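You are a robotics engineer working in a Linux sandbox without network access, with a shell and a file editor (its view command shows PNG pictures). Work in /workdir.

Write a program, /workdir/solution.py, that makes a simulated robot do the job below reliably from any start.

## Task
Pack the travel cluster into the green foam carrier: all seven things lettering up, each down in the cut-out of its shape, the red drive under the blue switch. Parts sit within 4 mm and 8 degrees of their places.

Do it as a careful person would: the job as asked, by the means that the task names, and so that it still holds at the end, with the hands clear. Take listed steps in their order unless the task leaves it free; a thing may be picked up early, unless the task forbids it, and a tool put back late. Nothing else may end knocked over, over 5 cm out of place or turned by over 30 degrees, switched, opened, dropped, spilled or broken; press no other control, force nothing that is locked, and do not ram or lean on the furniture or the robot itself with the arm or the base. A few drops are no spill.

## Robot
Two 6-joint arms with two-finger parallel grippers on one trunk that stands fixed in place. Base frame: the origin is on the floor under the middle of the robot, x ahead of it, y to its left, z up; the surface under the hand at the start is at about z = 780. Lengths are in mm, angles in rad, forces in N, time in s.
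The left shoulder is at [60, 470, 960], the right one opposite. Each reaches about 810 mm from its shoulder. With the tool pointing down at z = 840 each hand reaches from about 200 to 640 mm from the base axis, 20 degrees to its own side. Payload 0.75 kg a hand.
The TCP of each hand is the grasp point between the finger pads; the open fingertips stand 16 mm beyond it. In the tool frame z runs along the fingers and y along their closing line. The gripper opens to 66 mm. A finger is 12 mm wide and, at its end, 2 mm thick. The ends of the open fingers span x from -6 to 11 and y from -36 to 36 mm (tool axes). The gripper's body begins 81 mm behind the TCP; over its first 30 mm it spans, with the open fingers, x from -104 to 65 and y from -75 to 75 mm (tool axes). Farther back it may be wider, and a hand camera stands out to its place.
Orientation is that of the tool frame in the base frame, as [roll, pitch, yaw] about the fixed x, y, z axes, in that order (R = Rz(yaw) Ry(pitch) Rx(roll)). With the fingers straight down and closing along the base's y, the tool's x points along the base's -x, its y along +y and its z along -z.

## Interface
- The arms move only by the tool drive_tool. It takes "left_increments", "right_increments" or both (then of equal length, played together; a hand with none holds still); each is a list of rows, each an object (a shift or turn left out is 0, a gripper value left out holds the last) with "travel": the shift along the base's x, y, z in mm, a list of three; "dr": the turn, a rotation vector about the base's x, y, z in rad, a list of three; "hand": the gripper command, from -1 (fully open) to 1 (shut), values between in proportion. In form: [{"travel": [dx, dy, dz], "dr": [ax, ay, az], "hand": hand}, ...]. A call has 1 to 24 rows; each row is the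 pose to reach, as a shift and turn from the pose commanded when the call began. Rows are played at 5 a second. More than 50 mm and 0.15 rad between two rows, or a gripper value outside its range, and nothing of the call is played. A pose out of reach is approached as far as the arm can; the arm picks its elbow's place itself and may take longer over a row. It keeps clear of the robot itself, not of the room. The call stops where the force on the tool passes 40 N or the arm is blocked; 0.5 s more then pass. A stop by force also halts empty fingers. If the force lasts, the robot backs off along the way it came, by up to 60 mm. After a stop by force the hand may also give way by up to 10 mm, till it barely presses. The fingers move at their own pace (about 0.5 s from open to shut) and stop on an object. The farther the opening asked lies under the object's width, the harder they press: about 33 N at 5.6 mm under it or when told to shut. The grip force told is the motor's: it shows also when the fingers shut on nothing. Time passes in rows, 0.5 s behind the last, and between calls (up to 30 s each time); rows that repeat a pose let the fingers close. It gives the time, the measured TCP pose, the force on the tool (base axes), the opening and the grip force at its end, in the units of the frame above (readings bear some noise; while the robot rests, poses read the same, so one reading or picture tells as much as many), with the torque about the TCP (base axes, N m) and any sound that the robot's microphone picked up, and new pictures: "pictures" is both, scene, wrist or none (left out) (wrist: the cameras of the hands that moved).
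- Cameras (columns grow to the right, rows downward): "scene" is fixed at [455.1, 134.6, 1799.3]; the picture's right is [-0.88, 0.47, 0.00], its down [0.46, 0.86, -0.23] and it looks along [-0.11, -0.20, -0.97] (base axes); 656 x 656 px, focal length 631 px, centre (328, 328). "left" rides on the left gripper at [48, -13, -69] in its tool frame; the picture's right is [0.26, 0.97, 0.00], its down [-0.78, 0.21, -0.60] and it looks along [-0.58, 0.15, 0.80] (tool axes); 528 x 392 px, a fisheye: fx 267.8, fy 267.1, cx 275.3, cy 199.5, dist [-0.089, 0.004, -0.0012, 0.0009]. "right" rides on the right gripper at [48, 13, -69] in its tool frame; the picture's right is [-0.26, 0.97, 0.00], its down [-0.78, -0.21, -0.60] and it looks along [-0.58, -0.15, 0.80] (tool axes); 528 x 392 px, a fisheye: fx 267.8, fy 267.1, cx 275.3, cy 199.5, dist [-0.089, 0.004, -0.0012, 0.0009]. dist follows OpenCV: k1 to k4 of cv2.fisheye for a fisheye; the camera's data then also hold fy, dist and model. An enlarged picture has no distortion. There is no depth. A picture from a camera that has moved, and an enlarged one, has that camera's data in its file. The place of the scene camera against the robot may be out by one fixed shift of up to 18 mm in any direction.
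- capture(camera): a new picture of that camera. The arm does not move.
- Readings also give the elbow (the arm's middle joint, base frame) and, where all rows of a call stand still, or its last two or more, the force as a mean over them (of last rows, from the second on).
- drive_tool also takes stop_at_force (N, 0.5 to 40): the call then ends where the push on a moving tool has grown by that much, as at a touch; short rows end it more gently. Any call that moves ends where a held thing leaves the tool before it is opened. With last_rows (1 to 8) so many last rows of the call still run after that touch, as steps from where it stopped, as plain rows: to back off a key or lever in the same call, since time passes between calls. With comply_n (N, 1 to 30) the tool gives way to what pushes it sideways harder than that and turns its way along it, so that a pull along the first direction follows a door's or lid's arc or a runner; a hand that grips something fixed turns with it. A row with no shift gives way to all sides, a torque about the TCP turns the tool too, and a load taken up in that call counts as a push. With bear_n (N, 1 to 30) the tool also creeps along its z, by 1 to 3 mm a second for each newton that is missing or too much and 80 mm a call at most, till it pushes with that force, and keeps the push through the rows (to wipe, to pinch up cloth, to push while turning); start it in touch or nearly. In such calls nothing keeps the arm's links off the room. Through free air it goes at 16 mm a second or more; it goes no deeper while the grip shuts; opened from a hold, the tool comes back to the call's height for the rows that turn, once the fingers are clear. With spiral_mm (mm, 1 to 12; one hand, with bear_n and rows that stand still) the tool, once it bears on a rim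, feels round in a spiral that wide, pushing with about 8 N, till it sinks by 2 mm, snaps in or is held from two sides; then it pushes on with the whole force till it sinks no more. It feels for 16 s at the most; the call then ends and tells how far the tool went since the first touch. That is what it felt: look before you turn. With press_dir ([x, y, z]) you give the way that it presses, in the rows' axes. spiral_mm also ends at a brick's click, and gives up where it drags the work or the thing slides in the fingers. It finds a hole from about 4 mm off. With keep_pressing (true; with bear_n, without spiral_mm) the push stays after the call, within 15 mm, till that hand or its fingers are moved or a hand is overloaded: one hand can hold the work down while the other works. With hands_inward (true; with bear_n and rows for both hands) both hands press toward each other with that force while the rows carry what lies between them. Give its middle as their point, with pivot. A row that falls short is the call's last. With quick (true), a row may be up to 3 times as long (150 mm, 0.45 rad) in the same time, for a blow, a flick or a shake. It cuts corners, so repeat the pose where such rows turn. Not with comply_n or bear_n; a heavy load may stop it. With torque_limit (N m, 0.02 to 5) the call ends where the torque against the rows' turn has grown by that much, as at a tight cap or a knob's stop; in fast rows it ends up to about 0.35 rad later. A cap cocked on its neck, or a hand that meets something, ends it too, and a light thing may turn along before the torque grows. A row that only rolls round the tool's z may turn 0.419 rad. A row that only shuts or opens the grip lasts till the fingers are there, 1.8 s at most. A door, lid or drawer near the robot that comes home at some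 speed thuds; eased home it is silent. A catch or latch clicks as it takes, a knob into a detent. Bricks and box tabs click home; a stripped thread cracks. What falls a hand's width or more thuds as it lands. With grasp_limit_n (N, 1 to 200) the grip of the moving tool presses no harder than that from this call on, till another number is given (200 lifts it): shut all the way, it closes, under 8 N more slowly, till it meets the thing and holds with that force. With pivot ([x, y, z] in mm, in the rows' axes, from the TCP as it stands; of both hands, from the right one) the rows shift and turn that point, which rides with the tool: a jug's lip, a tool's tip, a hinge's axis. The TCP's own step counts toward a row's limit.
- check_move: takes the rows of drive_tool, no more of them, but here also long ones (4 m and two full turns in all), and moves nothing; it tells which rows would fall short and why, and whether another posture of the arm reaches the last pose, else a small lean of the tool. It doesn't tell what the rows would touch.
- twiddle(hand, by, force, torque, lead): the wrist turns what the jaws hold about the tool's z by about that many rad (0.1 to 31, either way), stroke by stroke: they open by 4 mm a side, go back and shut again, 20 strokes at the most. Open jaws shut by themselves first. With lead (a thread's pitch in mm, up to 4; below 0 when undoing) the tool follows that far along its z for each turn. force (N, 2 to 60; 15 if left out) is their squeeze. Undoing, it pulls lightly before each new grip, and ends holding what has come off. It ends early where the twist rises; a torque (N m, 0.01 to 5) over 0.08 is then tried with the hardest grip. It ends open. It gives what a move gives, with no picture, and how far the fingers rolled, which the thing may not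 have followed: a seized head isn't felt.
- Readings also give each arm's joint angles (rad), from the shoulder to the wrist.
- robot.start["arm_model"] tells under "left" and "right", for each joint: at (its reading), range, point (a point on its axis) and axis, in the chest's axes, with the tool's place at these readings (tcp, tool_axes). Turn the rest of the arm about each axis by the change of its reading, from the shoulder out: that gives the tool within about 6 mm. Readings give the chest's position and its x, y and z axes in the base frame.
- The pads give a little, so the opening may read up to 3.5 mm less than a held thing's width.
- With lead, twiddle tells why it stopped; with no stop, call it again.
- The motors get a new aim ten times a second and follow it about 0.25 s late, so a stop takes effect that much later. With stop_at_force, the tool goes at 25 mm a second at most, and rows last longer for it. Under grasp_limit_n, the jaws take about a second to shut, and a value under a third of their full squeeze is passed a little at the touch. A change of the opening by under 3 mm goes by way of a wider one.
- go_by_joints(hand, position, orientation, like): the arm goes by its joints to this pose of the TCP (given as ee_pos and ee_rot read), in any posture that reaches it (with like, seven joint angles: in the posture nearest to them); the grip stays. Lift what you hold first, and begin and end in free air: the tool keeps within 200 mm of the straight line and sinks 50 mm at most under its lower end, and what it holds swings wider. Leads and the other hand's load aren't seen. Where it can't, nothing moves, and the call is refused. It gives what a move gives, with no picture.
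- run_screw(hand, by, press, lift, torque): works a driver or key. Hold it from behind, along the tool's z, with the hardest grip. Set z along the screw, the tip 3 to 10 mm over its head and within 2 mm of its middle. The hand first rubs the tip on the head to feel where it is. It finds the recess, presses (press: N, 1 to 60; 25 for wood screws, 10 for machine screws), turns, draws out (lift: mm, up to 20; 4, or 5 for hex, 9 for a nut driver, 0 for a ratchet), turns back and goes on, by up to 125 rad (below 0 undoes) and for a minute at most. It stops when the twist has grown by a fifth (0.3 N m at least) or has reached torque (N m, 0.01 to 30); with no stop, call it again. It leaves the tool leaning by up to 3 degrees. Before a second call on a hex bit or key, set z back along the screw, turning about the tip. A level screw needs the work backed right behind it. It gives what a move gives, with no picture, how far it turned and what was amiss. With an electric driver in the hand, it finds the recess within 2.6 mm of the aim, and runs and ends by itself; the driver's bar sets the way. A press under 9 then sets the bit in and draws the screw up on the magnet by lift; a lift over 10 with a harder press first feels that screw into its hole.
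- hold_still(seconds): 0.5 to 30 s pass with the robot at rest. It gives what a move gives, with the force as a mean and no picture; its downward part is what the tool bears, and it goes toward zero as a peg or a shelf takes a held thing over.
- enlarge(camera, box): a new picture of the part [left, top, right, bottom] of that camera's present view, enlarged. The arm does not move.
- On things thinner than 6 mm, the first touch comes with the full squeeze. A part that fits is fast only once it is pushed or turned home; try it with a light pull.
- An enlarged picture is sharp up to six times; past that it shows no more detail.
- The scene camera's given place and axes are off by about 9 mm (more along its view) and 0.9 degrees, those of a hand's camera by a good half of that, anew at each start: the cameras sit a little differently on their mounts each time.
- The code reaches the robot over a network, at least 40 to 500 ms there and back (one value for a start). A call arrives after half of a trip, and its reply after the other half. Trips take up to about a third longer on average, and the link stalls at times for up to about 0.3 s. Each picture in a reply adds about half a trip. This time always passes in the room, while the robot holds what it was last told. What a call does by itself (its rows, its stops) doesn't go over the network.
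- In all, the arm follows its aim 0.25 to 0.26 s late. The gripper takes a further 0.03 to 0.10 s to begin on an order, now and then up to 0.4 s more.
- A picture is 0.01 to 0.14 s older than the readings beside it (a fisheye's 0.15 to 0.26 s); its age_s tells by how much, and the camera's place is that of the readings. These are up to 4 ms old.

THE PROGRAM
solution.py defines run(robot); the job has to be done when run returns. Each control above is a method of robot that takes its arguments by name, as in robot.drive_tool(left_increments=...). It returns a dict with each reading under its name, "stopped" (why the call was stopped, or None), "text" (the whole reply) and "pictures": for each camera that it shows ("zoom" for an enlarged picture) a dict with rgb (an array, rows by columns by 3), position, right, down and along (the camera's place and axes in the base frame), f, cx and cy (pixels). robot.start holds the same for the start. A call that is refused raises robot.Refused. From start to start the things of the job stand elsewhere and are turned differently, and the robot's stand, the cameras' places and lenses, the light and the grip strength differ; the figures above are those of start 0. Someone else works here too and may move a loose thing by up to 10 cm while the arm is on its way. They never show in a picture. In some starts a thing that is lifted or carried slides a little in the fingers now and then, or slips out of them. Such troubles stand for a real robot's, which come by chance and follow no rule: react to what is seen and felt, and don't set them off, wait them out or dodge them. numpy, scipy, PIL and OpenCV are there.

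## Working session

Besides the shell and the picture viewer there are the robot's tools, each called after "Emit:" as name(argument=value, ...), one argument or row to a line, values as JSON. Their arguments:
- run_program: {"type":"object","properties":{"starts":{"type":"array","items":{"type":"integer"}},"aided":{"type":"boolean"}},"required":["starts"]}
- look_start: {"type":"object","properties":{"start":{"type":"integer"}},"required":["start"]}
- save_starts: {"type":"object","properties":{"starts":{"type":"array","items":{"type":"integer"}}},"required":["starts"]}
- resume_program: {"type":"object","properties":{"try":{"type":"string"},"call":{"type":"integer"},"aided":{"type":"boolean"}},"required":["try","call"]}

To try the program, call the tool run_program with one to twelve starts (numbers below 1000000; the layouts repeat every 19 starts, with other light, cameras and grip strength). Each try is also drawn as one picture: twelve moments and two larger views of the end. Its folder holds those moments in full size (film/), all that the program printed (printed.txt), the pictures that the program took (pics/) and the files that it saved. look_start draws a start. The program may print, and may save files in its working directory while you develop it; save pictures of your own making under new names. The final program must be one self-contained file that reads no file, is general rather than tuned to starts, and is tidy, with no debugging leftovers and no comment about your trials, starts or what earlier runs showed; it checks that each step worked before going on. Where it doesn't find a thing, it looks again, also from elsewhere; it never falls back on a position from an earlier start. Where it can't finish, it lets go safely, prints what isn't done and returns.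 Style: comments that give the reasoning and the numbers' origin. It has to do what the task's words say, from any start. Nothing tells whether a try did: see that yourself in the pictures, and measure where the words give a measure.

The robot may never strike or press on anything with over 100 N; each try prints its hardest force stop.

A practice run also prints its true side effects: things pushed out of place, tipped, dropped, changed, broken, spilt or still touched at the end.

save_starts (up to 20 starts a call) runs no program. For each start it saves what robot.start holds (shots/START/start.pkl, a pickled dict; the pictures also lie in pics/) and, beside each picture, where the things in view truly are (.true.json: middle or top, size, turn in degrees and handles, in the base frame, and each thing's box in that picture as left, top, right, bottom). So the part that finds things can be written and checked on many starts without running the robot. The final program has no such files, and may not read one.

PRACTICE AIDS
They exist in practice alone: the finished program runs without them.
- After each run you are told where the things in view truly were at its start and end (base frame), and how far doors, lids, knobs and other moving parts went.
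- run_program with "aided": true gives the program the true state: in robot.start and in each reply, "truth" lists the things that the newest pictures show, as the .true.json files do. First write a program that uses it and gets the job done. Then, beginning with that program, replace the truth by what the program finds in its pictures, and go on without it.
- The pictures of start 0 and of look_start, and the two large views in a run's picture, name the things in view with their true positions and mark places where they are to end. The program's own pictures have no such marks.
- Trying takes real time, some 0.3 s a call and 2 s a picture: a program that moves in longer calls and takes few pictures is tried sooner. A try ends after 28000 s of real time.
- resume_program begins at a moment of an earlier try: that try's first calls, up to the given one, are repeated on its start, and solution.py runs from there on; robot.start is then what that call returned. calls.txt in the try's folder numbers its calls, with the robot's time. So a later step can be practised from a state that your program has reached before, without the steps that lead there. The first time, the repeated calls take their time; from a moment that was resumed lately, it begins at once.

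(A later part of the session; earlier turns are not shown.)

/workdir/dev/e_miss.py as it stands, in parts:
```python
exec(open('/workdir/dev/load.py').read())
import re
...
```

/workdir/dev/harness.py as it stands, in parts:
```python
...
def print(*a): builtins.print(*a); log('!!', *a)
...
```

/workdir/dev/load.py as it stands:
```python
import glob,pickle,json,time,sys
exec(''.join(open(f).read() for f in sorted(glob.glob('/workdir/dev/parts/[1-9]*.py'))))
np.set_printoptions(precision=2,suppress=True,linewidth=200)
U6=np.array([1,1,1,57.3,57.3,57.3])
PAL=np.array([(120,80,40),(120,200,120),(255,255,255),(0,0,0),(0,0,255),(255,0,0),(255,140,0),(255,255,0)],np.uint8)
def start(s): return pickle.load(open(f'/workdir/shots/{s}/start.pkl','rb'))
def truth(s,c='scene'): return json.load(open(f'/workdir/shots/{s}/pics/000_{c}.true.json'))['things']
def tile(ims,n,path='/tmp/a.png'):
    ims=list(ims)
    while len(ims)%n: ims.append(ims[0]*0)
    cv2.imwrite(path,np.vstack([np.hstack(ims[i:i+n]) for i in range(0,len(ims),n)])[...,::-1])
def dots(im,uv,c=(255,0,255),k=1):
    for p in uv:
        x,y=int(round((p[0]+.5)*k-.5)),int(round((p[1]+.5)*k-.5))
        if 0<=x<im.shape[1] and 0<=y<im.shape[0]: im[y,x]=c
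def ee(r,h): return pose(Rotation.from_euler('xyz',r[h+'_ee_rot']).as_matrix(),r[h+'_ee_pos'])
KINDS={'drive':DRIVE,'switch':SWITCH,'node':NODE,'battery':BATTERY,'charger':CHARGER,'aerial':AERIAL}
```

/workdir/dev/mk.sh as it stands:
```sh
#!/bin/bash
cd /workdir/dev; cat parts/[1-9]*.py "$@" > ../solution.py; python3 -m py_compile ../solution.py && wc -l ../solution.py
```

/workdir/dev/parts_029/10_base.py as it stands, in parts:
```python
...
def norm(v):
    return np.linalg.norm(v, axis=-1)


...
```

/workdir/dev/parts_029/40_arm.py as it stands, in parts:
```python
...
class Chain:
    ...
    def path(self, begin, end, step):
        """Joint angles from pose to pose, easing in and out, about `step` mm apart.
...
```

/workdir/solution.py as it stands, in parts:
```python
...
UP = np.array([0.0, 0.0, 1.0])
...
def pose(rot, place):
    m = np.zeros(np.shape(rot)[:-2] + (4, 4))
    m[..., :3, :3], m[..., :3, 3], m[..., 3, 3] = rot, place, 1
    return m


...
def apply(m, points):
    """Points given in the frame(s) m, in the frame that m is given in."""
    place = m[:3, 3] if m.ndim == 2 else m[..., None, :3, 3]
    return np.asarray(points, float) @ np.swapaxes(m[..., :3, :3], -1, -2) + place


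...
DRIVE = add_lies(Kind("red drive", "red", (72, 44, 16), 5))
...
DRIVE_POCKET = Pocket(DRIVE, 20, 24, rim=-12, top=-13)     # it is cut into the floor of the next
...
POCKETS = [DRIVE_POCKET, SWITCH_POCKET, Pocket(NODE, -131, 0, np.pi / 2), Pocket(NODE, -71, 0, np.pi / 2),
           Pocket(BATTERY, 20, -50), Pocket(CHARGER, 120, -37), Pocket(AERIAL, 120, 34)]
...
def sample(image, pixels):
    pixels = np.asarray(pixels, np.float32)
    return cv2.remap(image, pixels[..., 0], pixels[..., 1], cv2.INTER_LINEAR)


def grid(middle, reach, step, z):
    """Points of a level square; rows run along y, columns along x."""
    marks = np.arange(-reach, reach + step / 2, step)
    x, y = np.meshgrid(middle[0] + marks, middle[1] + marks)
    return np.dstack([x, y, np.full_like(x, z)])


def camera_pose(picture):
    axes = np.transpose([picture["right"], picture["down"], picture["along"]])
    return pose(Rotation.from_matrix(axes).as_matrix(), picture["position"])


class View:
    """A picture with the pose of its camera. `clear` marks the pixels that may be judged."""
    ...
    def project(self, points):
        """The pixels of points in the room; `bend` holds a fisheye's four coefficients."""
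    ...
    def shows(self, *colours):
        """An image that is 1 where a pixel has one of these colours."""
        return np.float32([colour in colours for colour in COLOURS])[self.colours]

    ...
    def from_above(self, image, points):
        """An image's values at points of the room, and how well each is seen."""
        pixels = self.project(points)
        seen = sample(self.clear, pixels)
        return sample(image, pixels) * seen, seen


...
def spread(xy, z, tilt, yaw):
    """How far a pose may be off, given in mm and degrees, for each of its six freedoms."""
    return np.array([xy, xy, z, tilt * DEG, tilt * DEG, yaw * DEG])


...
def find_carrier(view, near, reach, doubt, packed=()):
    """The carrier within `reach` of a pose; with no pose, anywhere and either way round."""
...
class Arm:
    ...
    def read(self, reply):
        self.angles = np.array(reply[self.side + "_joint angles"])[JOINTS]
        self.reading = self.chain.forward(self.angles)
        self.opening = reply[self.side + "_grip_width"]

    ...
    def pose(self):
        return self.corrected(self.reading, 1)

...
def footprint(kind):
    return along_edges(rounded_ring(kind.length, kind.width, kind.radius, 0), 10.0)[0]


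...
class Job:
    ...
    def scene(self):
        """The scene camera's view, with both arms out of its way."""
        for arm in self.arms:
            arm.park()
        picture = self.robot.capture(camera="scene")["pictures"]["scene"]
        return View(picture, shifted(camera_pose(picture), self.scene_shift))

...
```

View /tmp/a.png

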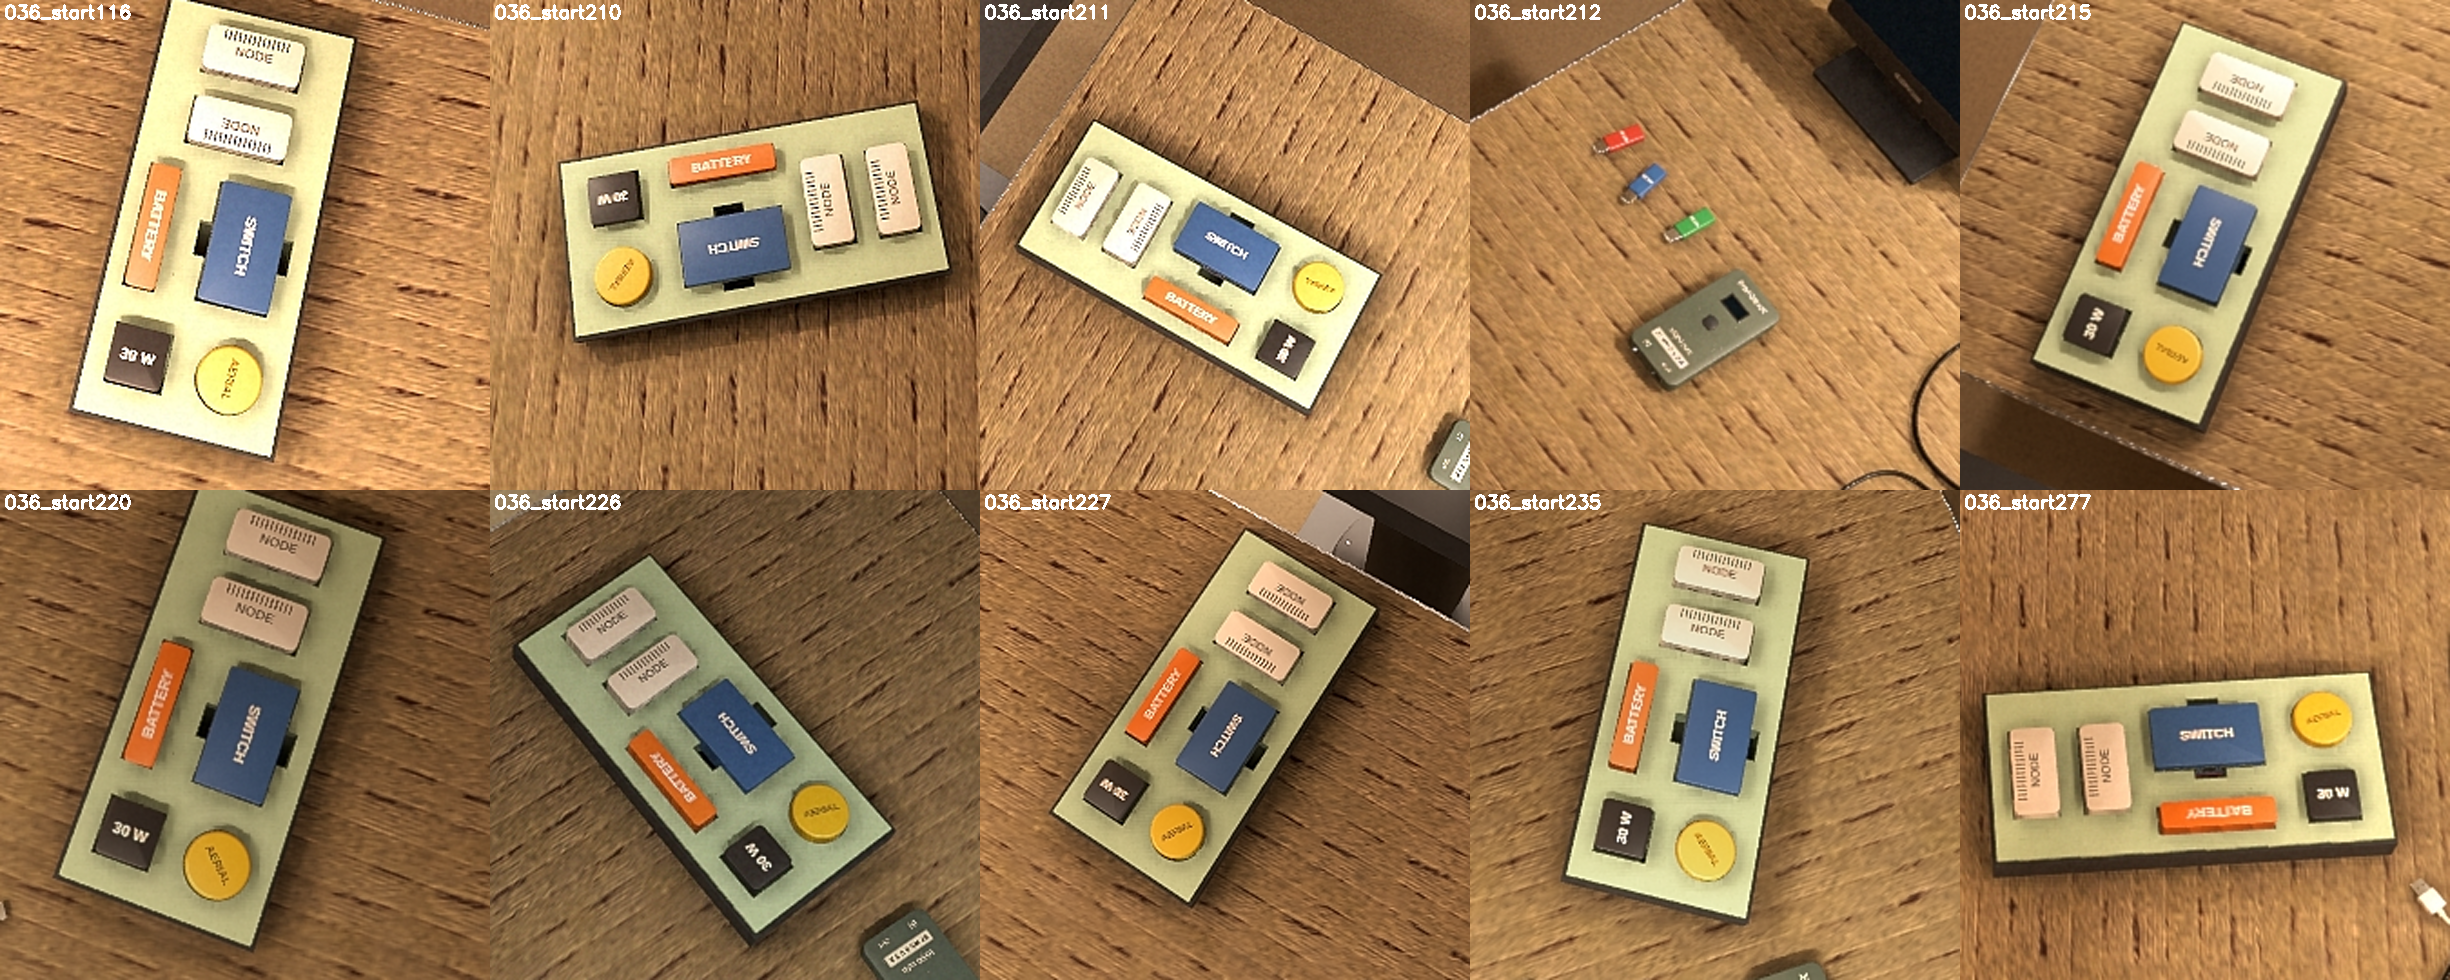

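```bash
cd /workdir/runs; cat ../dev/ends.py; tail -14 036_start277/calls.txt; cat ../dev/harness.py | head -70; cd 036_start212; cp $(ls pics/*_scene.png | sort -t/ -k2 -n | tail -1) /tmp/b.png; python3 - <<'E'
import cv2,glob,os,numpy as np
a=cv2.imread('/tmp/b.png')
fs=sorted(glob.glob('/workdir/runs/036_start277/pics/*_right.png'),key=lambda f:int(os.path.basename(f).split('_')[0]))
b=cv2.imread(fs[-1]); b=cv2.resize(b,None,fx=656/392,fy=656/392)
cv2.imwrite('/tmp/b.png',cv2.resize(np.hstack([a,b]),None,fx=1.3,fy=1.3,interpolation=cv2.INTER_CUBIC))
E
```

```text
import sys, cv2, numpy as np, glob, pickle
# the carrier in the last scene picture that each run took, enlarged
ims=[]
for r in sys.argv[2:]:
    f=sorted(glob.glob(r+'/pics/*scene.png'))[-1]; im=cv2.imread(f)
    import json; c=json.load(open(f[:-4]+'.json'))
    b,g,rr=[x.astype(float)+8 for x in cv2.split(cv2.GaussianBlur(im,(0,0),1.5))]
    m=np.uint8(b/rr>1.25); n,lab,st,cen=cv2.connectedComponentsWithStats(m)
    k=1+np.argmin(np.abs(st[1:,4]-2100)); x,y=np.clip(cen[k].astype(int),135,520)
    im=cv2.resize(im[y-135:y+135,x-135:x+135],(490,490),interpolation=cv2.INTER_CUBIC)
    cv2.putText(im,r.split('/')[-1],(4,18),0,0.6,(255,255,255),2); ims.append(im)
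n=int(sys.argv[1])
while len(ims)%n: ims.append(ims[0]*0)
cv2.imwrite('/tmp/a.png',np.vstack([np.hstack(ims[i:i+n]) for i in range(0,len(ims),n)]))
274 533.4 s drive_tool
275 534.3 s drive_tool
276 536.1 s drive_tool
277 537.3 s drive_tool
278 541.8 s drive_tool
279 543.6 s drive_tool
280 545.5 s drive_tool
281 546.5 s drive_tool
282 547.4 s drive_tool
283 548.7 s drive_tool
284 550.3 s drive_tool
285 555.8 s drive_tool
286 560.2 s drive_tool
287 560.4 s capture


# ---- dev harness
import os, resource, pickle, time, sys, builtins
np.set_printoptions(precision=1, suppress=True, linewidth=220)
U6 = np.array([1, 1, 1, 57.3, 57.3, 57.3])
os.makedirs('dbg', exist_ok=True)
_log = open('log.txt', 'w'); _n = [0]; _last = [None, None]; _R = {}; _moves = []
def log(*a): builtins.print(*a, file=_log, flush=True)
def print(*a): builtins.print(*a); log('!!', *a)
def _canvas(view):
    if _last[0] is not view.rgb:
        _n[0] += 1; _last[:] = [view.rgb, view.rgb.copy(), []]
    return _last[1]
_fits = {}
_ft, _fc, _go, _bf, _drive = fit_thing, fit_carrier, Arm.go, best_fit, Arm.drive
def fit_thing(view, kind, at, doubt, sunk_to=-np.inf):
    r = _ft(view, kind, at, doubt, sunk_to); _fits[id(r)] = (r, view, kind, at, doubt, sunk_to); return r
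def fit_carrier(view, at, doubt, packed=()):
    r = _fc(view, at, doubt, packed); _fits[id(r)] = (r, view, None, at, doubt, [POCKETS.index(p) for p in packed]); return r
def best_fit(fits):
    seen = []
    r = _bf(seen.append(f) or f for f in fits)
    if id(r) not in _fits: log('      no fit', len(seen)); return r
    _, view, kind, at, doubt, sunk = _fits[id(r)]; at0 = _fits.get(id(seen[0]), (0, 0, 0, at))[3]
    im = _canvas(view)
    if kind: h = apply(r[0], kind.hull); h[:, 2] = np.maximum(h[:, 2], sunk); pts = along_edges(view.silhouette(h), 1.5)[0]
    else: pts = np.vstack([apply(r[0], FOAM_EDGES[0])] + [view.outline(apply(r[0] @ POCKETS[i].floor, POCKETS[i].kind.hull), r[0][2, 3])[0] for i in sunk if i])
    for x, y in np.round(view.project(pts)).astype(int):
        if 0 <= x < im.shape[1] and 0 <= y < im.shape[0]: im[y, x] = ((0, 255, 255) if kind else (255, 0, 255)) if view.clear[y, x] else (90, 90, 90)
    cv2.imwrite(f'dbg/{_n[0]:03d}.png', im[..., ::-1])
    _last[2].append((kind and kind.name + ('' if kind is kind.flat else str(kind.size)), at0, doubt, sunk, np.packbits(view.clear > 0), tuple(r)))
    pickle.dump(({k: v for k, v in view.__dict__.items() if k in ('pose', 'rgb', 'bend', 'focal', 'centre', 'wood')}, _last[2]), open(f'dbg/{_n[0]:03d}.pkl', 'wb'))
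    log(f'      #{_n[0]} {"S" if view.bend is None else "W"} {kind.name + ("" if kind is kind.flat else str(kind.size)) if kind else "carrier"} at', r[0][:3, 3], f'yaw {yaw_of(r[0])/DEG:.1f} tilt {tilt_of(r[0])/DEG:.1f} moved', difference(inverse(at0) @ r[0], np.eye(4)) * U6, f'q {r[1]:.2f} {r[2]} n{len(seen)}')
    keep = _fits[id(r)]; _fits.clear(); _fits[id(r)] = keep
    return r
def _go2(self, *t, **k):
    a0, l0 = self.angles, self.lag
    _go(self, *t, **k)
    _moves.append((self.side, a0, l0, self.chain.solve(self.as_read(t[-1])), self.angles, bool(k.get('touching')), bool(self.load), k.get('step', 35)))
    log(f'    go {self.side}', t[-1][:3, 3], 'miss', self.miss(t[-1]) * U6, f'open {self.opening}', 'T' if k.get('touching') else '')
Arm.go = _go2
def _wrap(cls, name, before=None, after=None):
    f = getattr(cls, name)
    def g(self, *a, **k):
        if before: before(self, *a, **k)
        r = f(self, *a, **k)
        if after: after(self, r, *a, **k)
        return r
    setattr(cls, name, g)
def _step(job, st):
    g = st.grip; lean = Rotation.from_matrix((g.tool @ np.diag([-1, 1, -1, 1]))[:3, :3]).as_euler('ZXY', degrees=True)
    if isinstance(st, Drag): d = f"drag {st.piece.kind.name if st.piece else 'carrier'} {difference(st.goal, st.piece.pose if st.piece else job.layout.carrier)[[0, 1, 5]] * U6[[0, 1, 5]]}"
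    elif isinstance(st, Turn): d = f"turn {st.piece.kind.name} {st.piece.kind.size} from {st.piece.pose[:3, 3]} to {st.spot[:2, 3]} {yaw_of(st.spot) / DEG:.0f}"
    else: d = f"{'pack' if st.pocket else 'relay'} {st.piece.kind.name} from {st.piece.pose[:3, 3]}" + ('' if st.pocket else f' to {st.spot[:2, 3]}')
    log(f'== {d} {g.arm.side} lean {-lean[2]:.0f} t={time.time() - _R["t"]:.0f} cpu={time.process_time():.0f} mem={resource.getrusage(0).ru_maxrss >> 10}')
_wrap(Job, 'attempt', _step, lambda *a: pickle.dump(_moves, open('moves.pkl', 'wb')))
def _ins(job, arm, pocket, rim, corner): _R['rim'] = rim; _R['corner'] = corner; log('  -- insert corner', corner)
_wrap(Job, 'insert', _ins, lambda job, r, *a: log('  -- inserted', r))
def _watch(job, r, arm, *a, **k):
    rel = inverse(_R['rim']) @ r; half = arm.load.size[:2] / 2; low = apply(rel, np.r_[_R['corner'] * half, 0])
    log('   rel', difference(rel, np.eye(4)) * U6, 'gap', half + CLEARANCE - _R['corner'] * low[:2], f'depth {-low[2]:.1f}', 'held', apply(arm.held, UP * arm.load.height), 'err', arm.turn_error / DEG, round(arm.height_error, 1))
_wrap(Job, 'watch', None, _watch)
def _surv(job, r):
    L = job.layout; log('  survey', 'carrier', L.carrier[:2, 3], round(yaw_of(L.carrier) / DEG, 1), [(p.kind.name.split()[1] + ('' if p.kind is p.kind.flat else str(p.kind.size)), *p.pose[:3, 3].round().tolist(), round(yaw_of(p.pose) / DEG)) for p in L.loose], 'clutter', len(L.clutter), 'packed', len(L.packed))
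    if not _R.get('c'): _R['c'] = 1; pickle.dump((L.clutter, L.edges, job.scene_shift), open('clutter.pkl', 'wb'))
_wrap(Job, 'survey', None, _surv)
_wrap(Job, 'calibrate', lambda job: _R.update(t=time.time()), lambda job, r: log('  shift', job.scene_shift, [(a.turn_error / DEG, round(a.height_error, 1), round(a.mount_share, 2)) for a in job.arms]))
```

View /tmp/b.png

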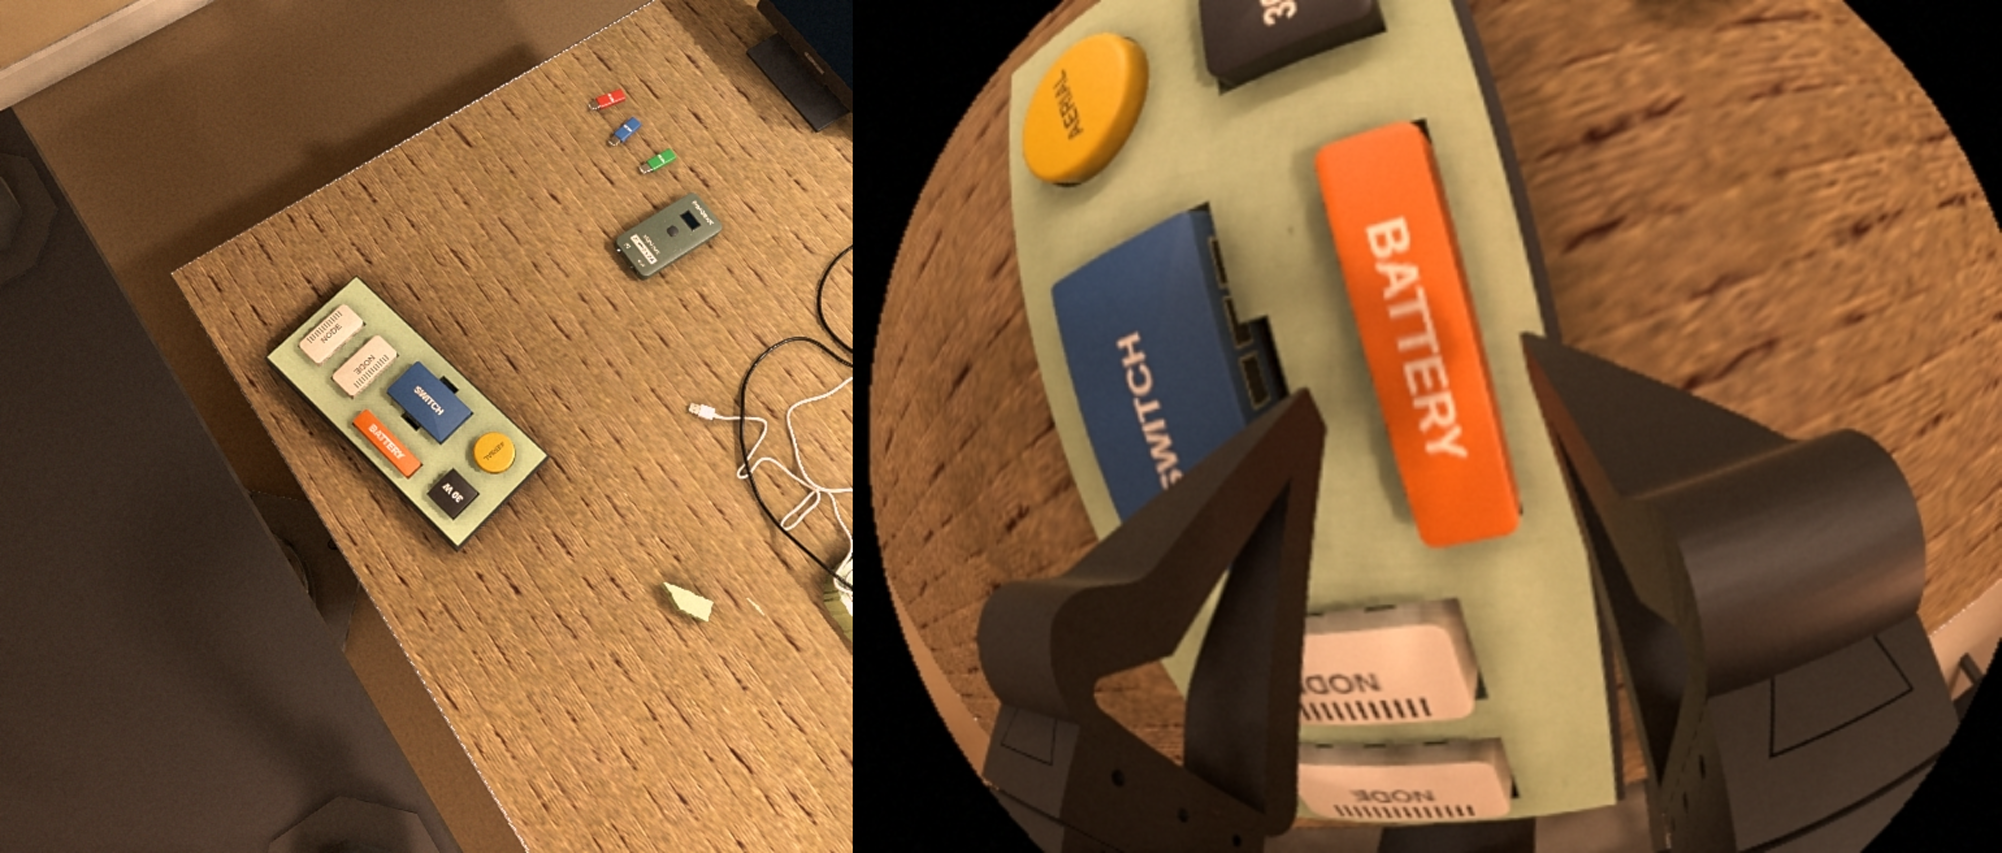

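```bash
cd /workdir/dev; rm -rf parts_036; cp -r parts parts_036; ./mk.sh; grep -c harness ../solution.py; md5sum ../solution.py
cat > ends.py <<'E'
# the carrier in the last scene picture that each run took, enlarged; and the drive in the last picture that shows it packed
exec(open('/workdir/dev/load.py').read())
import os
from PIL import Image
ims=[]
for r in sys.argv[2:]:
    f=sorted(glob.glob(r+'/pics/*scene.png'),key=lambda f:int(os.path.basename(f).split('_')[0]))
    def load(f):
        d=json.load(open(f[:-4]+'.json')); d['rgb']=np.array(Image.open(f).convert('RGB')); return View(d,camera_pose(d))
    v=load(f[2]); c=find_carrier(v,None,350,spread(7,15,0.7,4)).pose
    last=load(f[-1]); c=find_carrier(last,c,250,spread(7,4,0.7,4),POCKETS).pose
    def crop(v,c):
        g=grid((0,0),200,0.8,0)[125:376]; return sample(v.rgb,v.project(apply(c,g.reshape(-1,3))).reshape(*g.shape[:2],2))[::-1].copy()
    dr=np.zeros((251,501,3),np.uint8)
    for g in f[::-1]:
        w=load(g); k=find_carrier(w,c,250,spread(7,4,0.7,4))
        top=apply(k.pose@DRIVE_POCKET.floor,footprint(DRIVE)*0.7+UP*16)
        if k.quality>0.4 and w.from_above(w.shows('red'),top[None])[0].mean()>0.5: dr=crop(w,k.pose); break
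    im=np.hstack([crop(last,c),dr[:,200:351]]); cv2.putText(im,r.split('/')[-1],(4,18),0,0.6,(255,255,255),2); ims.append(im)
tile(ims,int(sys.argv[1]))
E
```

```text
1958 ../solution.py
0
68d80d7aeca9fa82d4cf916aca881c69  ../solution.py
```

Emit:
run_program(
  starts=[123,124,125,126,127,128,129,130,131,132],
)

```text
start 123: the program ran to its end; ended at 571 s after 296 calls; force stops 0; side effects: none; picture: runs/037_start123/film.png
truly, at the start (base frame, mm): green foam carrier middle [510.0, 17.0, 797.0], turned -2.0 degrees; red pocket drive middle [520.0, -163.0, 788.0], turned -17.0 degrees; blue pocket switch middle [437.0, 181.0, 791.0], turned 143.0 degrees; white slim node middle [313.0, 231.0, 791.0], turned -149.0 degrees; white slim node middle [413.0, -173.0, 791.0], turned -50.0 degrees; orange battery middle [482.0, -405.0, 792.0], turned 125.0 degrees; black charger middle [308.0, -190.0, 794.0], turned 118.0 degrees; yellow puck aerial middle [435.0, -283.0, 791.0], turned -24.0 degrees
truly, at the end (base frame, mm): green foam carrier middle [508.0, 25.0, 797.0], turned -6.0 degrees; blue pocket switch middle [529.0, 45.0, 813.0], turned -6.0 degrees; white slim node middle [377.0, 39.0, 814.0], turned -97.0 degrees; white slim node middle [438.0, 32.0, 814.0], turned -97.0 degrees; orange battery middle [523.0, -27.0, 813.0], turned 175.0 degrees; black charger middle [624.0, -27.0, 811.0], turned -6.0 degrees; yellow puck aerial middle [631.0, 44.0, 813.0], turned -129.0 degrees
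truly, parts that move: charge level button slides from 0 (shut) to 1 (open) mm: -0 at the start, -0 to -0 on the way, -0 at the end
the white node lies otherwise than was planned for
All seven things are packed.

start 124: the program ran to its end; ended at 493 s after 289 calls; force stops 0; side effects: none; picture: runs/037_start124/film.png
truly, at the start (base frame, mm): green foam carrier middle [376.0, 142.0, 797.0], turned -89.0 degrees; red pocket drive middle [327.0, -323.0, 788.0], turned -176.0 degrees; blue pocket switch middle [464.0, 400.0, 791.0], turned 130.0 degrees; white slim node middle [295.0, 397.0, 791.0], turned -159.0 degrees; white slim node middle [534.0, -39.0, 791.0], turned 55.0 degrees; orange battery middle [449.0, -174.0, 792.0], turned -160.0 degrees; black charger middle [453.0, -333.0, 794.0], turned -163.0 degrees; yellow puck aerial middle [335.0, -151.0, 791.0], turned 143.0 degrees; foam wedge middle [556.0, -213.0, 789.0], turned -90.0 degrees; router lead usb plug middle [715.0, -40.0, 784.0], turned 37.0 degrees
truly, at the end (base frame, mm): green foam carrier middle [372.0, 141.0, 797.0], turned -90.0 degrees; blue pocket switch middle [395.0, 122.0, 813.0], turned 90.0 degrees; white slim node middle [371.0, 211.0, 814.0], turned 180.0 degrees; white slim node middle [372.0, 271.0, 814.0], turned 180.0 degrees; orange battery middle [321.0, 120.0, 813.0], turned 89.0 degrees; black charger middle [333.0, 21.0, 811.0], turned 0.0 degrees; yellow puck aerial middle [405.0, 20.0, 813.0], turned 128.0 degrees
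the carrier has not followed the hand
the red drive lies otherwise than was planned for
the right arm was stopped: stopped in row 1 (right hand): the held thing left the tool; the commanded pose is now the measured one
All seven things are packed.

start 125: the program ran to its end; ended at 562 s after 296 calls; force stops 0; side effects: none; picture: runs/037_start125/film.png
truly, at the start (base frame, mm): green foam carrier middle [542.0, -63.0, 797.0], turned 7.0 degrees; red pocket drive middle [327.0, -336.0, 788.0], turned -54.0 degrees; blue pocket switch middle [347.0, 127.0, 791.0], turned 18.0 degrees; white slim node middle [540.0, 121.0, 791.0], turned -152.0 degrees; white slim node middle [511.0, -459.0, 791.0], turned -114.0 degrees; orange battery middle [513.0, -336.0, 792.0], turned 135.0 degrees; black charger middle [359.0, -234.0, 794.0], turned -131.0 degrees; yellow puck aerial middle [359.0, -448.0, 791.0], turned 137.0 degrees; foam wedge middle [606.0, -363.0, 789.0], turned -90.0 degrees
truly, at the end (base frame, mm): green foam carrier middle [538.0, -67.0, 797.0], turned 5.0 degrees; blue pocket switch middle [556.0, -42.0, 813.0], turned 5.0 degrees; white slim node middle [407.0, -79.0, 814.0], turned 95.0 degrees; white slim node middle [467.0, -74.0, 814.0], turned 95.0 degrees; orange battery middle [563.0, -113.0, 813.0], turned -175.0 degrees; black charger middle [660.0, -93.0, 811.0], turned 5.0 degrees; yellow puck aerial middle [654.0, -22.0, 813.0], turned 32.0 degrees
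truly, parts that move: charge level button slides from 0 (shut) to 1 (open) mm: -0 at the start, -0 to -0 on the way, -0 at the end
the white node lies otherwise than was planned for
All seven things are packed.

start 126: the program ran to its end; ended at 768 s after 406 calls; force stops 0; side effects: none; picture: runs/037_start126/film.png
truly, at the start (base frame, mm): green foam carrier middle [600.0, 121.0, 797.0], turned -179.0 degrees; red pocket drive middle [414.0, -35.0, 788.0], turned -61.0 degrees; blue pocket switch middle [527.0, 273.0, 791.0], turned 171.0 degrees; white slim node middle [436.0, 283.0, 791.0], turned 91.0 degrees; white slim node middle [445.0, -154.0, 791.0], turned -22.0 degrees; orange battery middle [431.0, -383.0, 792.0], turned 68.0 degrees; black charger middle [502.0, -69.0, 794.0], turned 97.0 degrees; yellow puck aerial middle [615.0, -81.0, 791.0], turned 40.0 degrees; foam wedge middle [656.0, -313.0, 789.0], turned -90.0 degrees
truly, at the end (base frame, mm): green foam carrier middle [601.0, 120.0, 797.0], turned -169.0 degrees; blue pocket switch middle [586.0, 94.0, 813.0], turned -169.0 degrees; white slim node middle [729.0, 146.0, 814.0], turned -79.0 degrees; white slim node middle [670.0, 135.0, 814.0], turned -79.0 degrees; orange battery middle [573.0, 166.0, 813.0], turned 10.0 degrees; black charger middle [475.0, 134.0, 811.0], turned 101.0 degrees; yellow puck aerial middle [490.0, 64.0, 813.0], turned 48.0 degrees
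truly, parts that move: charge level button slides from 0 (shut) to 1 (open) mm: -0 at the start, -0 to -0 on the way, -0 at the end
the red drive lies otherwise than was planned for
All seven things are packed.

start 127: the program ran to its end; ended at 513 s after 256 calls; force stops 0; side effects: none; picture: runs/037_start127/film.png
truly, at the start (base frame, mm): green foam carrier middle [415.0, 55.0, 797.0], turned -90.0 degrees; red pocket drive middle [354.0, -271.0, 788.0], turned 109.0 degrees; blue pocket switch middle [382.0, 300.0, 791.0], turned 34.0 degrees; white slim node middle [280.0, 279.0, 791.0], turned -73.0 degrees; white slim node middle [623.0, 62.0, 791.0], turned 90.0 degrees; orange battery middle [554.0, -189.0, 792.0], turned 65.0 degrees; black charger middle [449.0, -315.0, 794.0], turned -148.0 degrees; yellow puck aerial middle [376.0, -409.0, 791.0], turned -14.0 degrees; foam wedge middle [556.0, -313.0, 789.0], turned -90.0 degrees; thin foam sliver middle [620.0, -366.0, 781.0], turned -90.0 degrees; router lead usb plug middle [715.0, -140.0, 784.0], turned 37.0 degrees
truly, at the end (base frame, mm): green foam carrier middle [413.0, 55.0, 797.0], turned -90.0 degrees; blue pocket switch middle [436.0, 36.0, 813.0], turned 90.0 degrees; white slim node middle [412.0, 127.0, 814.0], turned 0.0 degrees; white slim node middle [412.0, 187.0, 814.0], turned 0.0 degrees; orange battery middle [363.0, 34.0, 813.0], turned 90.0 degrees; black charger middle [377.0, -64.0, 811.0], turned -90.0 degrees; yellow puck aerial middle [447.0, -66.0, 813.0], turned 9.0 degrees
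truly, parts that move: charge level button slides from 0 (shut) to 1 (open) mm: -0 at the start, -0 to -0 on the way, -0 at the end
the white node lies otherwise than was planned for
All seven things are packed.

start 128: the program ran to its end; ended at 799 s after 381 calls; force stops 0; side effects: none; picture: runs/037_start128/film.png
truly, at the start (base frame, mm): green foam carrier middle [562.0, 0.0, 797.0], turned 123.0 degrees; red pocket drive middle [334.0, -266.0, 788.0], turned 98.0 degrees; blue pocket switch middle [570.0, 268.0, 791.0], turned 7.0 degrees; white slim node middle [439.0, 251.0, 791.0], turned -165.0 degrees; white slim node middle [518.0, -447.0, 791.0], turned -15.0 degrees; orange battery middle [416.0, -273.0, 792.0], turned 72.0 degrees; black charger middle [346.0, -359.0, 794.0], turned 83.0 degrees; yellow puck aerial middle [422.0, -379.0, 791.0], turned 159.0 degrees
truly, at the end (base frame, mm): green foam carrier middle [568.0, 6.0, 797.0], turned 123.0 degrees; blue pocket switch middle [538.0, 11.0, 813.0], turned -57.0 degrees; white slim node middle [637.0, -104.0, 814.0], turned 33.0 degrees; white slim node middle [605.0, -53.0, 814.0], turned -147.0 degrees; orange battery middle [599.0, 49.0, 813.0], turned -57.0 degrees; black charger middle [534.0, 126.0, 811.0], turned 33.0 degrees; yellow puck aerial middle [474.0, 88.0, 813.0], turned -170.0 degrees
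truly, parts that move: charge level button slides from 0 (shut) to 1 (open) mm: -0 at the start, -0 to -0 on the way, -0 at the end
the black charger lies otherwise than was planned for
the right arm was stopped: stopped in row 13 (right hand): the held thing left the tool; the commanded pose is now the measured one
All seven things are packed.

start 129: the program ran to its end; ended at 393 s after 225 calls; force stops 0; side effects: none; picture: runs/037_start129/film.png
truly, at the start (base frame, mm): green foam carrier middle [443.0, -27.0, 797.0], turned -85.0 degrees; red pocket drive middle [302.0, -321.0, 788.0], turned 114.0 degrees; blue pocket switch middle [336.0, 220.0, 791.0], turned -132.0 degrees; white slim node middle [284.0, 89.0, 791.0], turned -96.0 degrees; white slim node middle [480.0, -509.0, 791.0], turned 85.0 degrees; orange battery middle [473.0, -288.0, 792.0], turned 70.0 degrees; black charger middle [368.0, -432.0, 794.0], turned 49.0 degrees; yellow puck aerial middle [293.0, -53.0, 791.0], turned 161.0 degrees; foam wedge middle [556.0, -413.0, 789.0], turned -90.0 degrees
truly, at the end (base frame, mm): green foam carrier middle [438.0, -29.0, 797.0], turned -85.0 degrees; blue pocket switch middle [462.0, -46.0, 813.0], turned -85.0 degrees; white slim node middle [427.0, 103.0, 814.0], turned -175.0 degrees; white slim node middle [431.0, 41.0, 814.0], turned -175.0 degrees; orange battery middle [389.0, -54.0, 813.0], turned 95.0 degrees; black charger middle [411.0, -152.0, 811.0], turned 96.0 degrees; yellow puck aerial middle [482.0, -146.0, 813.0], turned 140.0 degrees
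truly, parts that move: charge level button slides from 0 (shut) to 1 (open) mm: -0 at the start, -0 to -0 on the way, -0 at the end
the red drive lies otherwise than was planned for
All seven things are packed.

start 130: the program ran to its end; ended at 589 s after 318 calls; force stops 0; side effects: none; picture: runs/037_start130/film.png
truly, at the start (base frame, mm): green foam carrier middle [520.0, 30.0, 797.0], turned 31.0 degrees; red pocket drive middle [283.0, -223.0, 788.0], turned -131.0 degrees; blue pocket switch middle [525.0, 275.0, 791.0], turned -53.0 degrees; white slim node middle [267.0, 105.0, 791.0], turned -92.0 degrees; white slim node middle [339.0, -379.0, 791.0], turned 21.0 degrees; orange battery middle [371.0, -216.0, 792.0], turned 74.0 degrees; black charger middle [592.0, -198.0, 794.0], turned 135.0 degrees; yellow puck aerial middle [454.0, -410.0, 791.0], turned -40.0 degrees; foam wedge middle [556.0, -363.0, 789.0], turned -90.0 degrees
truly, at the end (base frame, mm): green foam carrier middle [494.0, 57.0, 797.0], turned 39.0 degrees; blue pocket switch middle [493.0, 89.0, 813.0], turned -141.0 degrees; white slim node middle [392.0, -25.0, 814.0], turned -53.0 degrees; white slim node middle [439.0, 11.0, 814.0], turned -51.0 degrees; orange battery middle [540.0, 32.0, 813.0], turned 39.0 degrees; black charger middle [609.0, 105.0, 811.0], turned 129.0 degrees; yellow puck aerial middle [565.0, 160.0, 813.0], turned 110.0 degrees
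truly, parts that move: charge level button slides from 0 (shut) to 1 (open) mm: -0 at the start, -0 to -0 on the way, -0 at the end
the carrier has not followed the hand
All seven things are packed.

start 131: the program ran to its end; ended at 689 s after 346 calls; force stops 0; side effects: none; picture: runs/037_start131/film.png
truly, at the start (base frame, mm): green foam carrier middle [572.0, 125.0, 797.0], turned 3.0 degrees; red pocket drive middle [378.0, -22.0, 788.0], turned -180.0 degrees; blue pocket switch middle [560.0, 397.0, 791.0], turned -106.0 degrees; white slim node middle [452.0, 397.0, 791.0], turned 25.0 degrees; white slim node middle [621.0, -96.0, 791.0], turned 116.0 degrees; orange battery middle [460.0, -149.0, 792.0], turned -127.0 degrees; black charger middle [555.0, -315.0, 794.0], turned 120.0 degrees; yellow puck aerial middle [429.0, -241.0, 791.0], turned 7.0 degrees; foam wedge middle [606.0, -213.0, 789.0], turned -90.0 degrees
truly, at the end (base frame, mm): green foam carrier middle [582.0, 141.0, 797.0], turned 3.0 degrees; blue pocket switch middle [601.0, 165.0, 813.0], turned -177.0 degrees; white slim node middle [451.0, 136.0, 814.0], turned -87.0 degrees; white slim node middle [512.0, 139.0, 814.0], turned 93.0 degrees; orange battery middle [604.0, 94.0, 813.0], turned -177.0 degrees; black charger middle [704.0, 111.0, 811.0], turned -177.0 degrees; yellow puck aerial middle [701.0, 182.0, 813.0], turned 71.0 degrees
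truly, parts that move: charge level button slides from 0 (shut) to 1 (open) mm: -0 at the start, -0 to -0 on the way, -0 at the end; node 1 cooling fan turns from 0 (shut) to 360 (open) degrees: -0 at the start, -0 to -0 on the way, -0 at the end
the white node lies otherwise than was planned for
the carrier is no longer where it was
All seven things are packed.

start 132: the program ran to its end; ended at 441 s after 247 calls; force stops 0; side effects: none; picture: runs/037_start132/film.png
truly, at the start (base frame, mm): green foam carrier middle [441.0, -62.0, 797.0], turned -2.0 degrees; red pocket drive middle [314.0, -248.0, 788.0], turned -42.0 degrees; blue pocket switch middle [444.0, 232.0, 791.0], turned 74.0 degrees; white slim node middle [448.0, 114.0, 791.0], turned -42.0 degrees; white slim node middle [524.0, -313.0, 791.0], turned -55.0 degrees; orange battery middle [354.0, -387.0, 792.0], turned -155.0 degrees; black charger middle [601.0, -310.0, 794.0], turned -86.0 degrees; yellow puck aerial middle [460.0, -520.0, 791.0], turned -94.0 degrees
truly, at the end (base frame, mm): green foam carrier middle [439.0, -65.0, 797.0], turned -3.0 degrees; blue pocket switch middle [461.0, -43.0, 813.0], turned -3.0 degrees; white slim node middle [307.0, -57.0, 814.0], turned 87.0 degrees; white slim node middle [367.0, -62.0, 814.0], turned -93.0 degrees; orange battery middle [455.0, -115.0, 813.0], turned 177.0 degrees; black charger middle [556.0, -109.0, 811.0], turned -93.0 degrees; yellow puck aerial middle [560.0, -38.0, 813.0], turned 150.0 degrees
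truly, parts that move: charge level button slides from 0 (shut) to 1 (open) mm: -0 at the start, -0 to -0 on the way, -0 at the end
All seven things are packed.
```

```bash
cd /workdir/runs; ls 037_start123; python3 ../dev/ends.py 3 037_start*
```

```text
calls.txt
film
film.png
pics
printed.txt
solution.py
```

View /tmp/a.png

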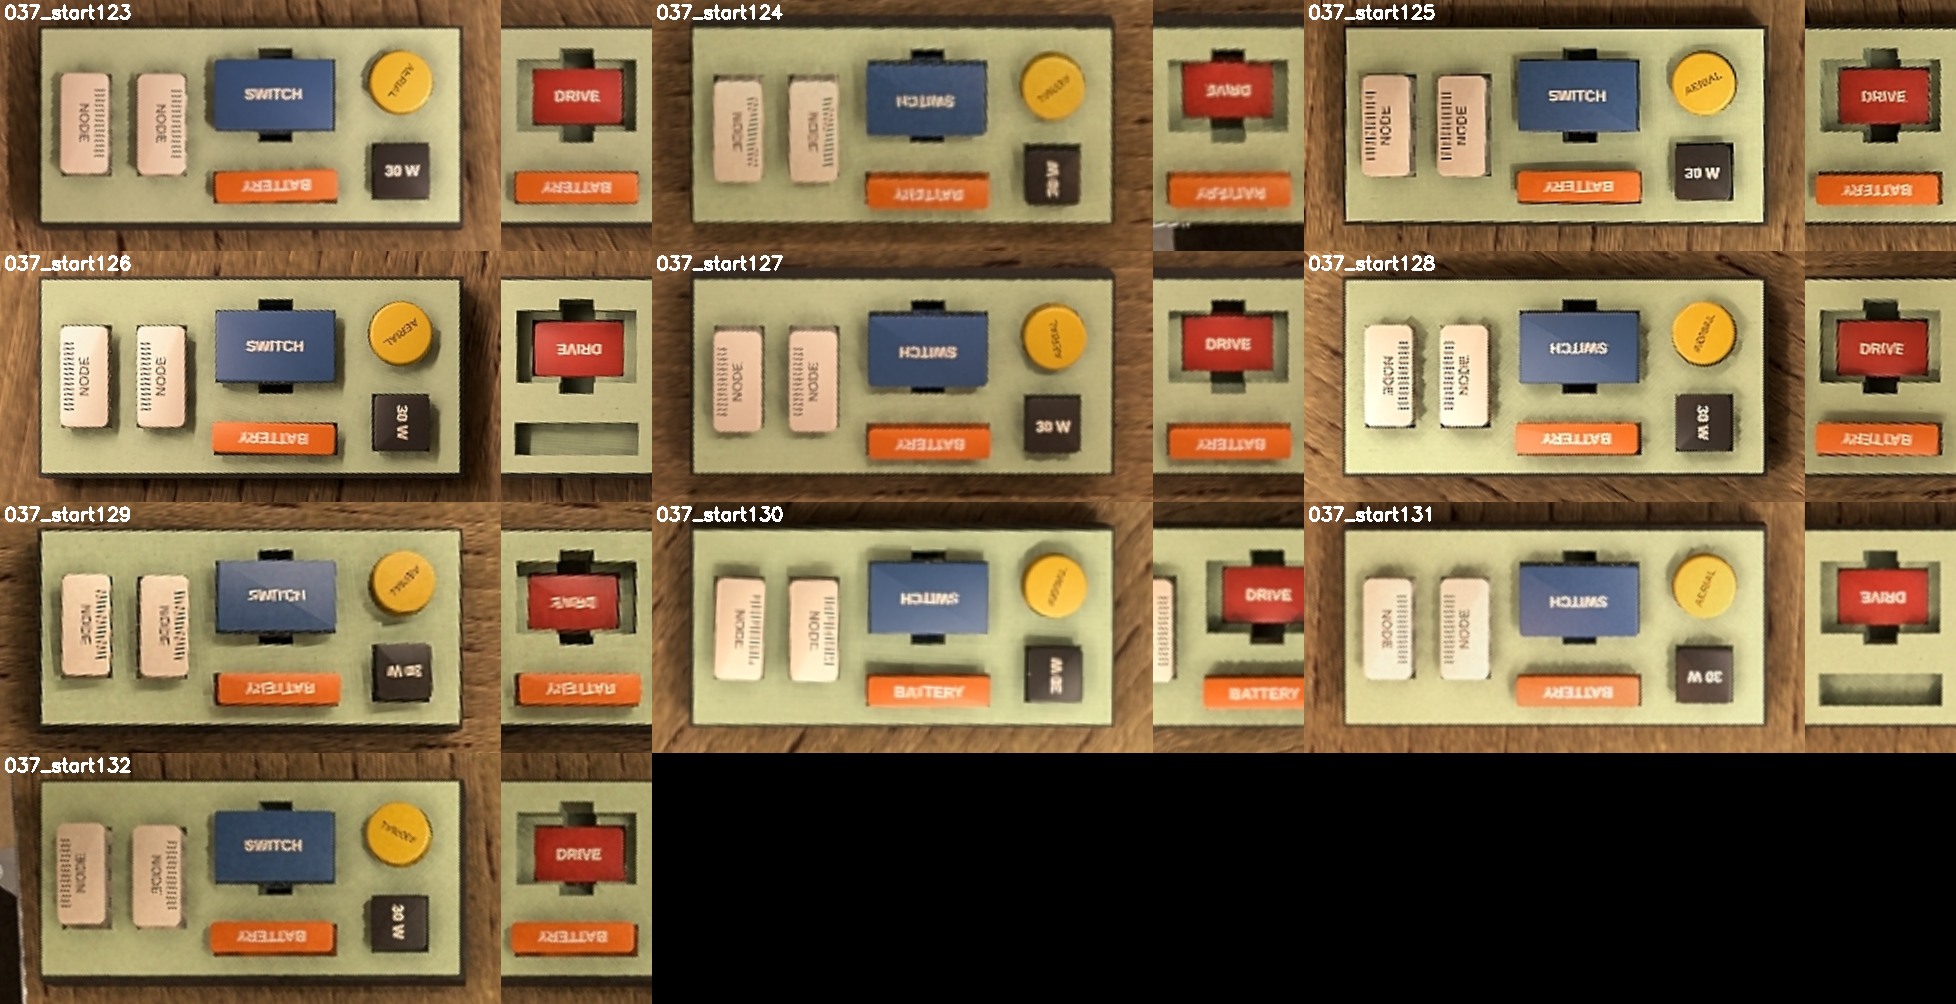

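```bash
cd /workdir/dev; cat > measure.py <<'E'
import sys,numpy as np
# per line: start; carrier at start; then at the end: carrier, switch, node, node, battery, charger, aerial (x y yaw each)
P=[[(20,24)],[(-131,0),(-71,0)],[(-131,0),(-71,0)],[(20,-50)],[(120,-37)],[(120,34)]]; Y=[(0,180),(90,180),(90,180),(0,180),(0,90),None]
w=lambda a,p:(a+p/2)%p-p/2
for l in sys.stdin:
    v=[float(x) for x in l.split()]; s=int(v[0]); a=np.array(v[1:]).reshape(-1,3); c=a[1]; t=np.radians(c[2]); R=np.array([[np.cos(t),np.sin(t)],[-np.sin(t),np.cos(t)]])
    d=[min(np.linalg.norm(R@(x[:2]-c[:2])-p) for p in ps) for x,ps in zip(a[2:],P)]
    y=[abs(w(x[2]-c[2]-k[0],k[1])) for x,k in zip(a[2:],Y) if k]
    print(s,'worst mm %.1f deg %.0f; carrier moved %.0f mm %.0f deg'%(max(d),max(y),np.linalg.norm(c[:2]-a[0,:2]),abs(w(c[2]-a[0,2],360))))
E
python3 measure.py <<'E'
123 510 17 -2 508 25 -6 529 45 -6 377 39 -97 438 32 -97 523 -27 175 624 -27 -6 631 44 0
124 376 142 -89 372 141 -90 395 122 90 371 211 180 372 271 180 321 120 89 333 21 0 405 20 0
125 542 -63 7 538 -67 5 556 -42 5 407 -79 95 467 -74 95 563 -113 -175 660 -93 5 654 -22 0
126 600 121 -179 601 120 -169 586 94 -169 729 146 -79 670 135 -79 573 166 10 475 134 101 490 64 0
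127 415 55 -90 413 55 -90 436 36 90 412 127 0 412 187 0 363 34 90 377 -64 -90 447 -66 0
128 562 0 123 568 6 123 538 11 -57 637 -104 33 605 -53 -147 599 49 -57 534 126 33 474 88 0
129 443 -27 -85 438 -29 -85 462 -46 -85 427 103 -175 431 41 -175 389 -54 95 411 -152 96 482 -146 0
130 520 30 31 494 57 39 493 89 -141 392 -25 -53 439 11 -51 540 32 39 609 105 129 565 160 0
131 572 125 3 582 141 3 601 165 -177 451 136 -87 512 139 93 604 94 -177 704 111 -177 701 182 0
132 441 -62 -2 439 -65 -3 461 -43 -3 307 -57 87 367 -62 -93 455 -115 177 556 -109 -93 560 -38 0
E
```

```text
123 worst mm 2.7 deg 1; carrier moved 8 mm 4 deg
124 worst mm 2.0 deg 1; carrier moved 4 mm 1 deg
125 worst mm 2.2 deg 0; carrier moved 6 mm 2 deg
126 worst mm 1.6 deg 1; carrier moved 1 mm 10 deg
127 worst mm 1.4 deg 0; carrier moved 2 mm 0 deg
128 worst mm 2.4 deg 0; carrier moved 8 mm 0 deg
129 worst mm 1.8 deg 1; carrier moved 5 mm 0 deg
130 worst mm 2.0 deg 2; carrier moved 37 mm 8 deg
131 worst mm 2.0 deg 0; carrier moved 19 mm 0 deg
132 worst mm 1.7 deg 0; carrier moved 4 mm 1 deg
```

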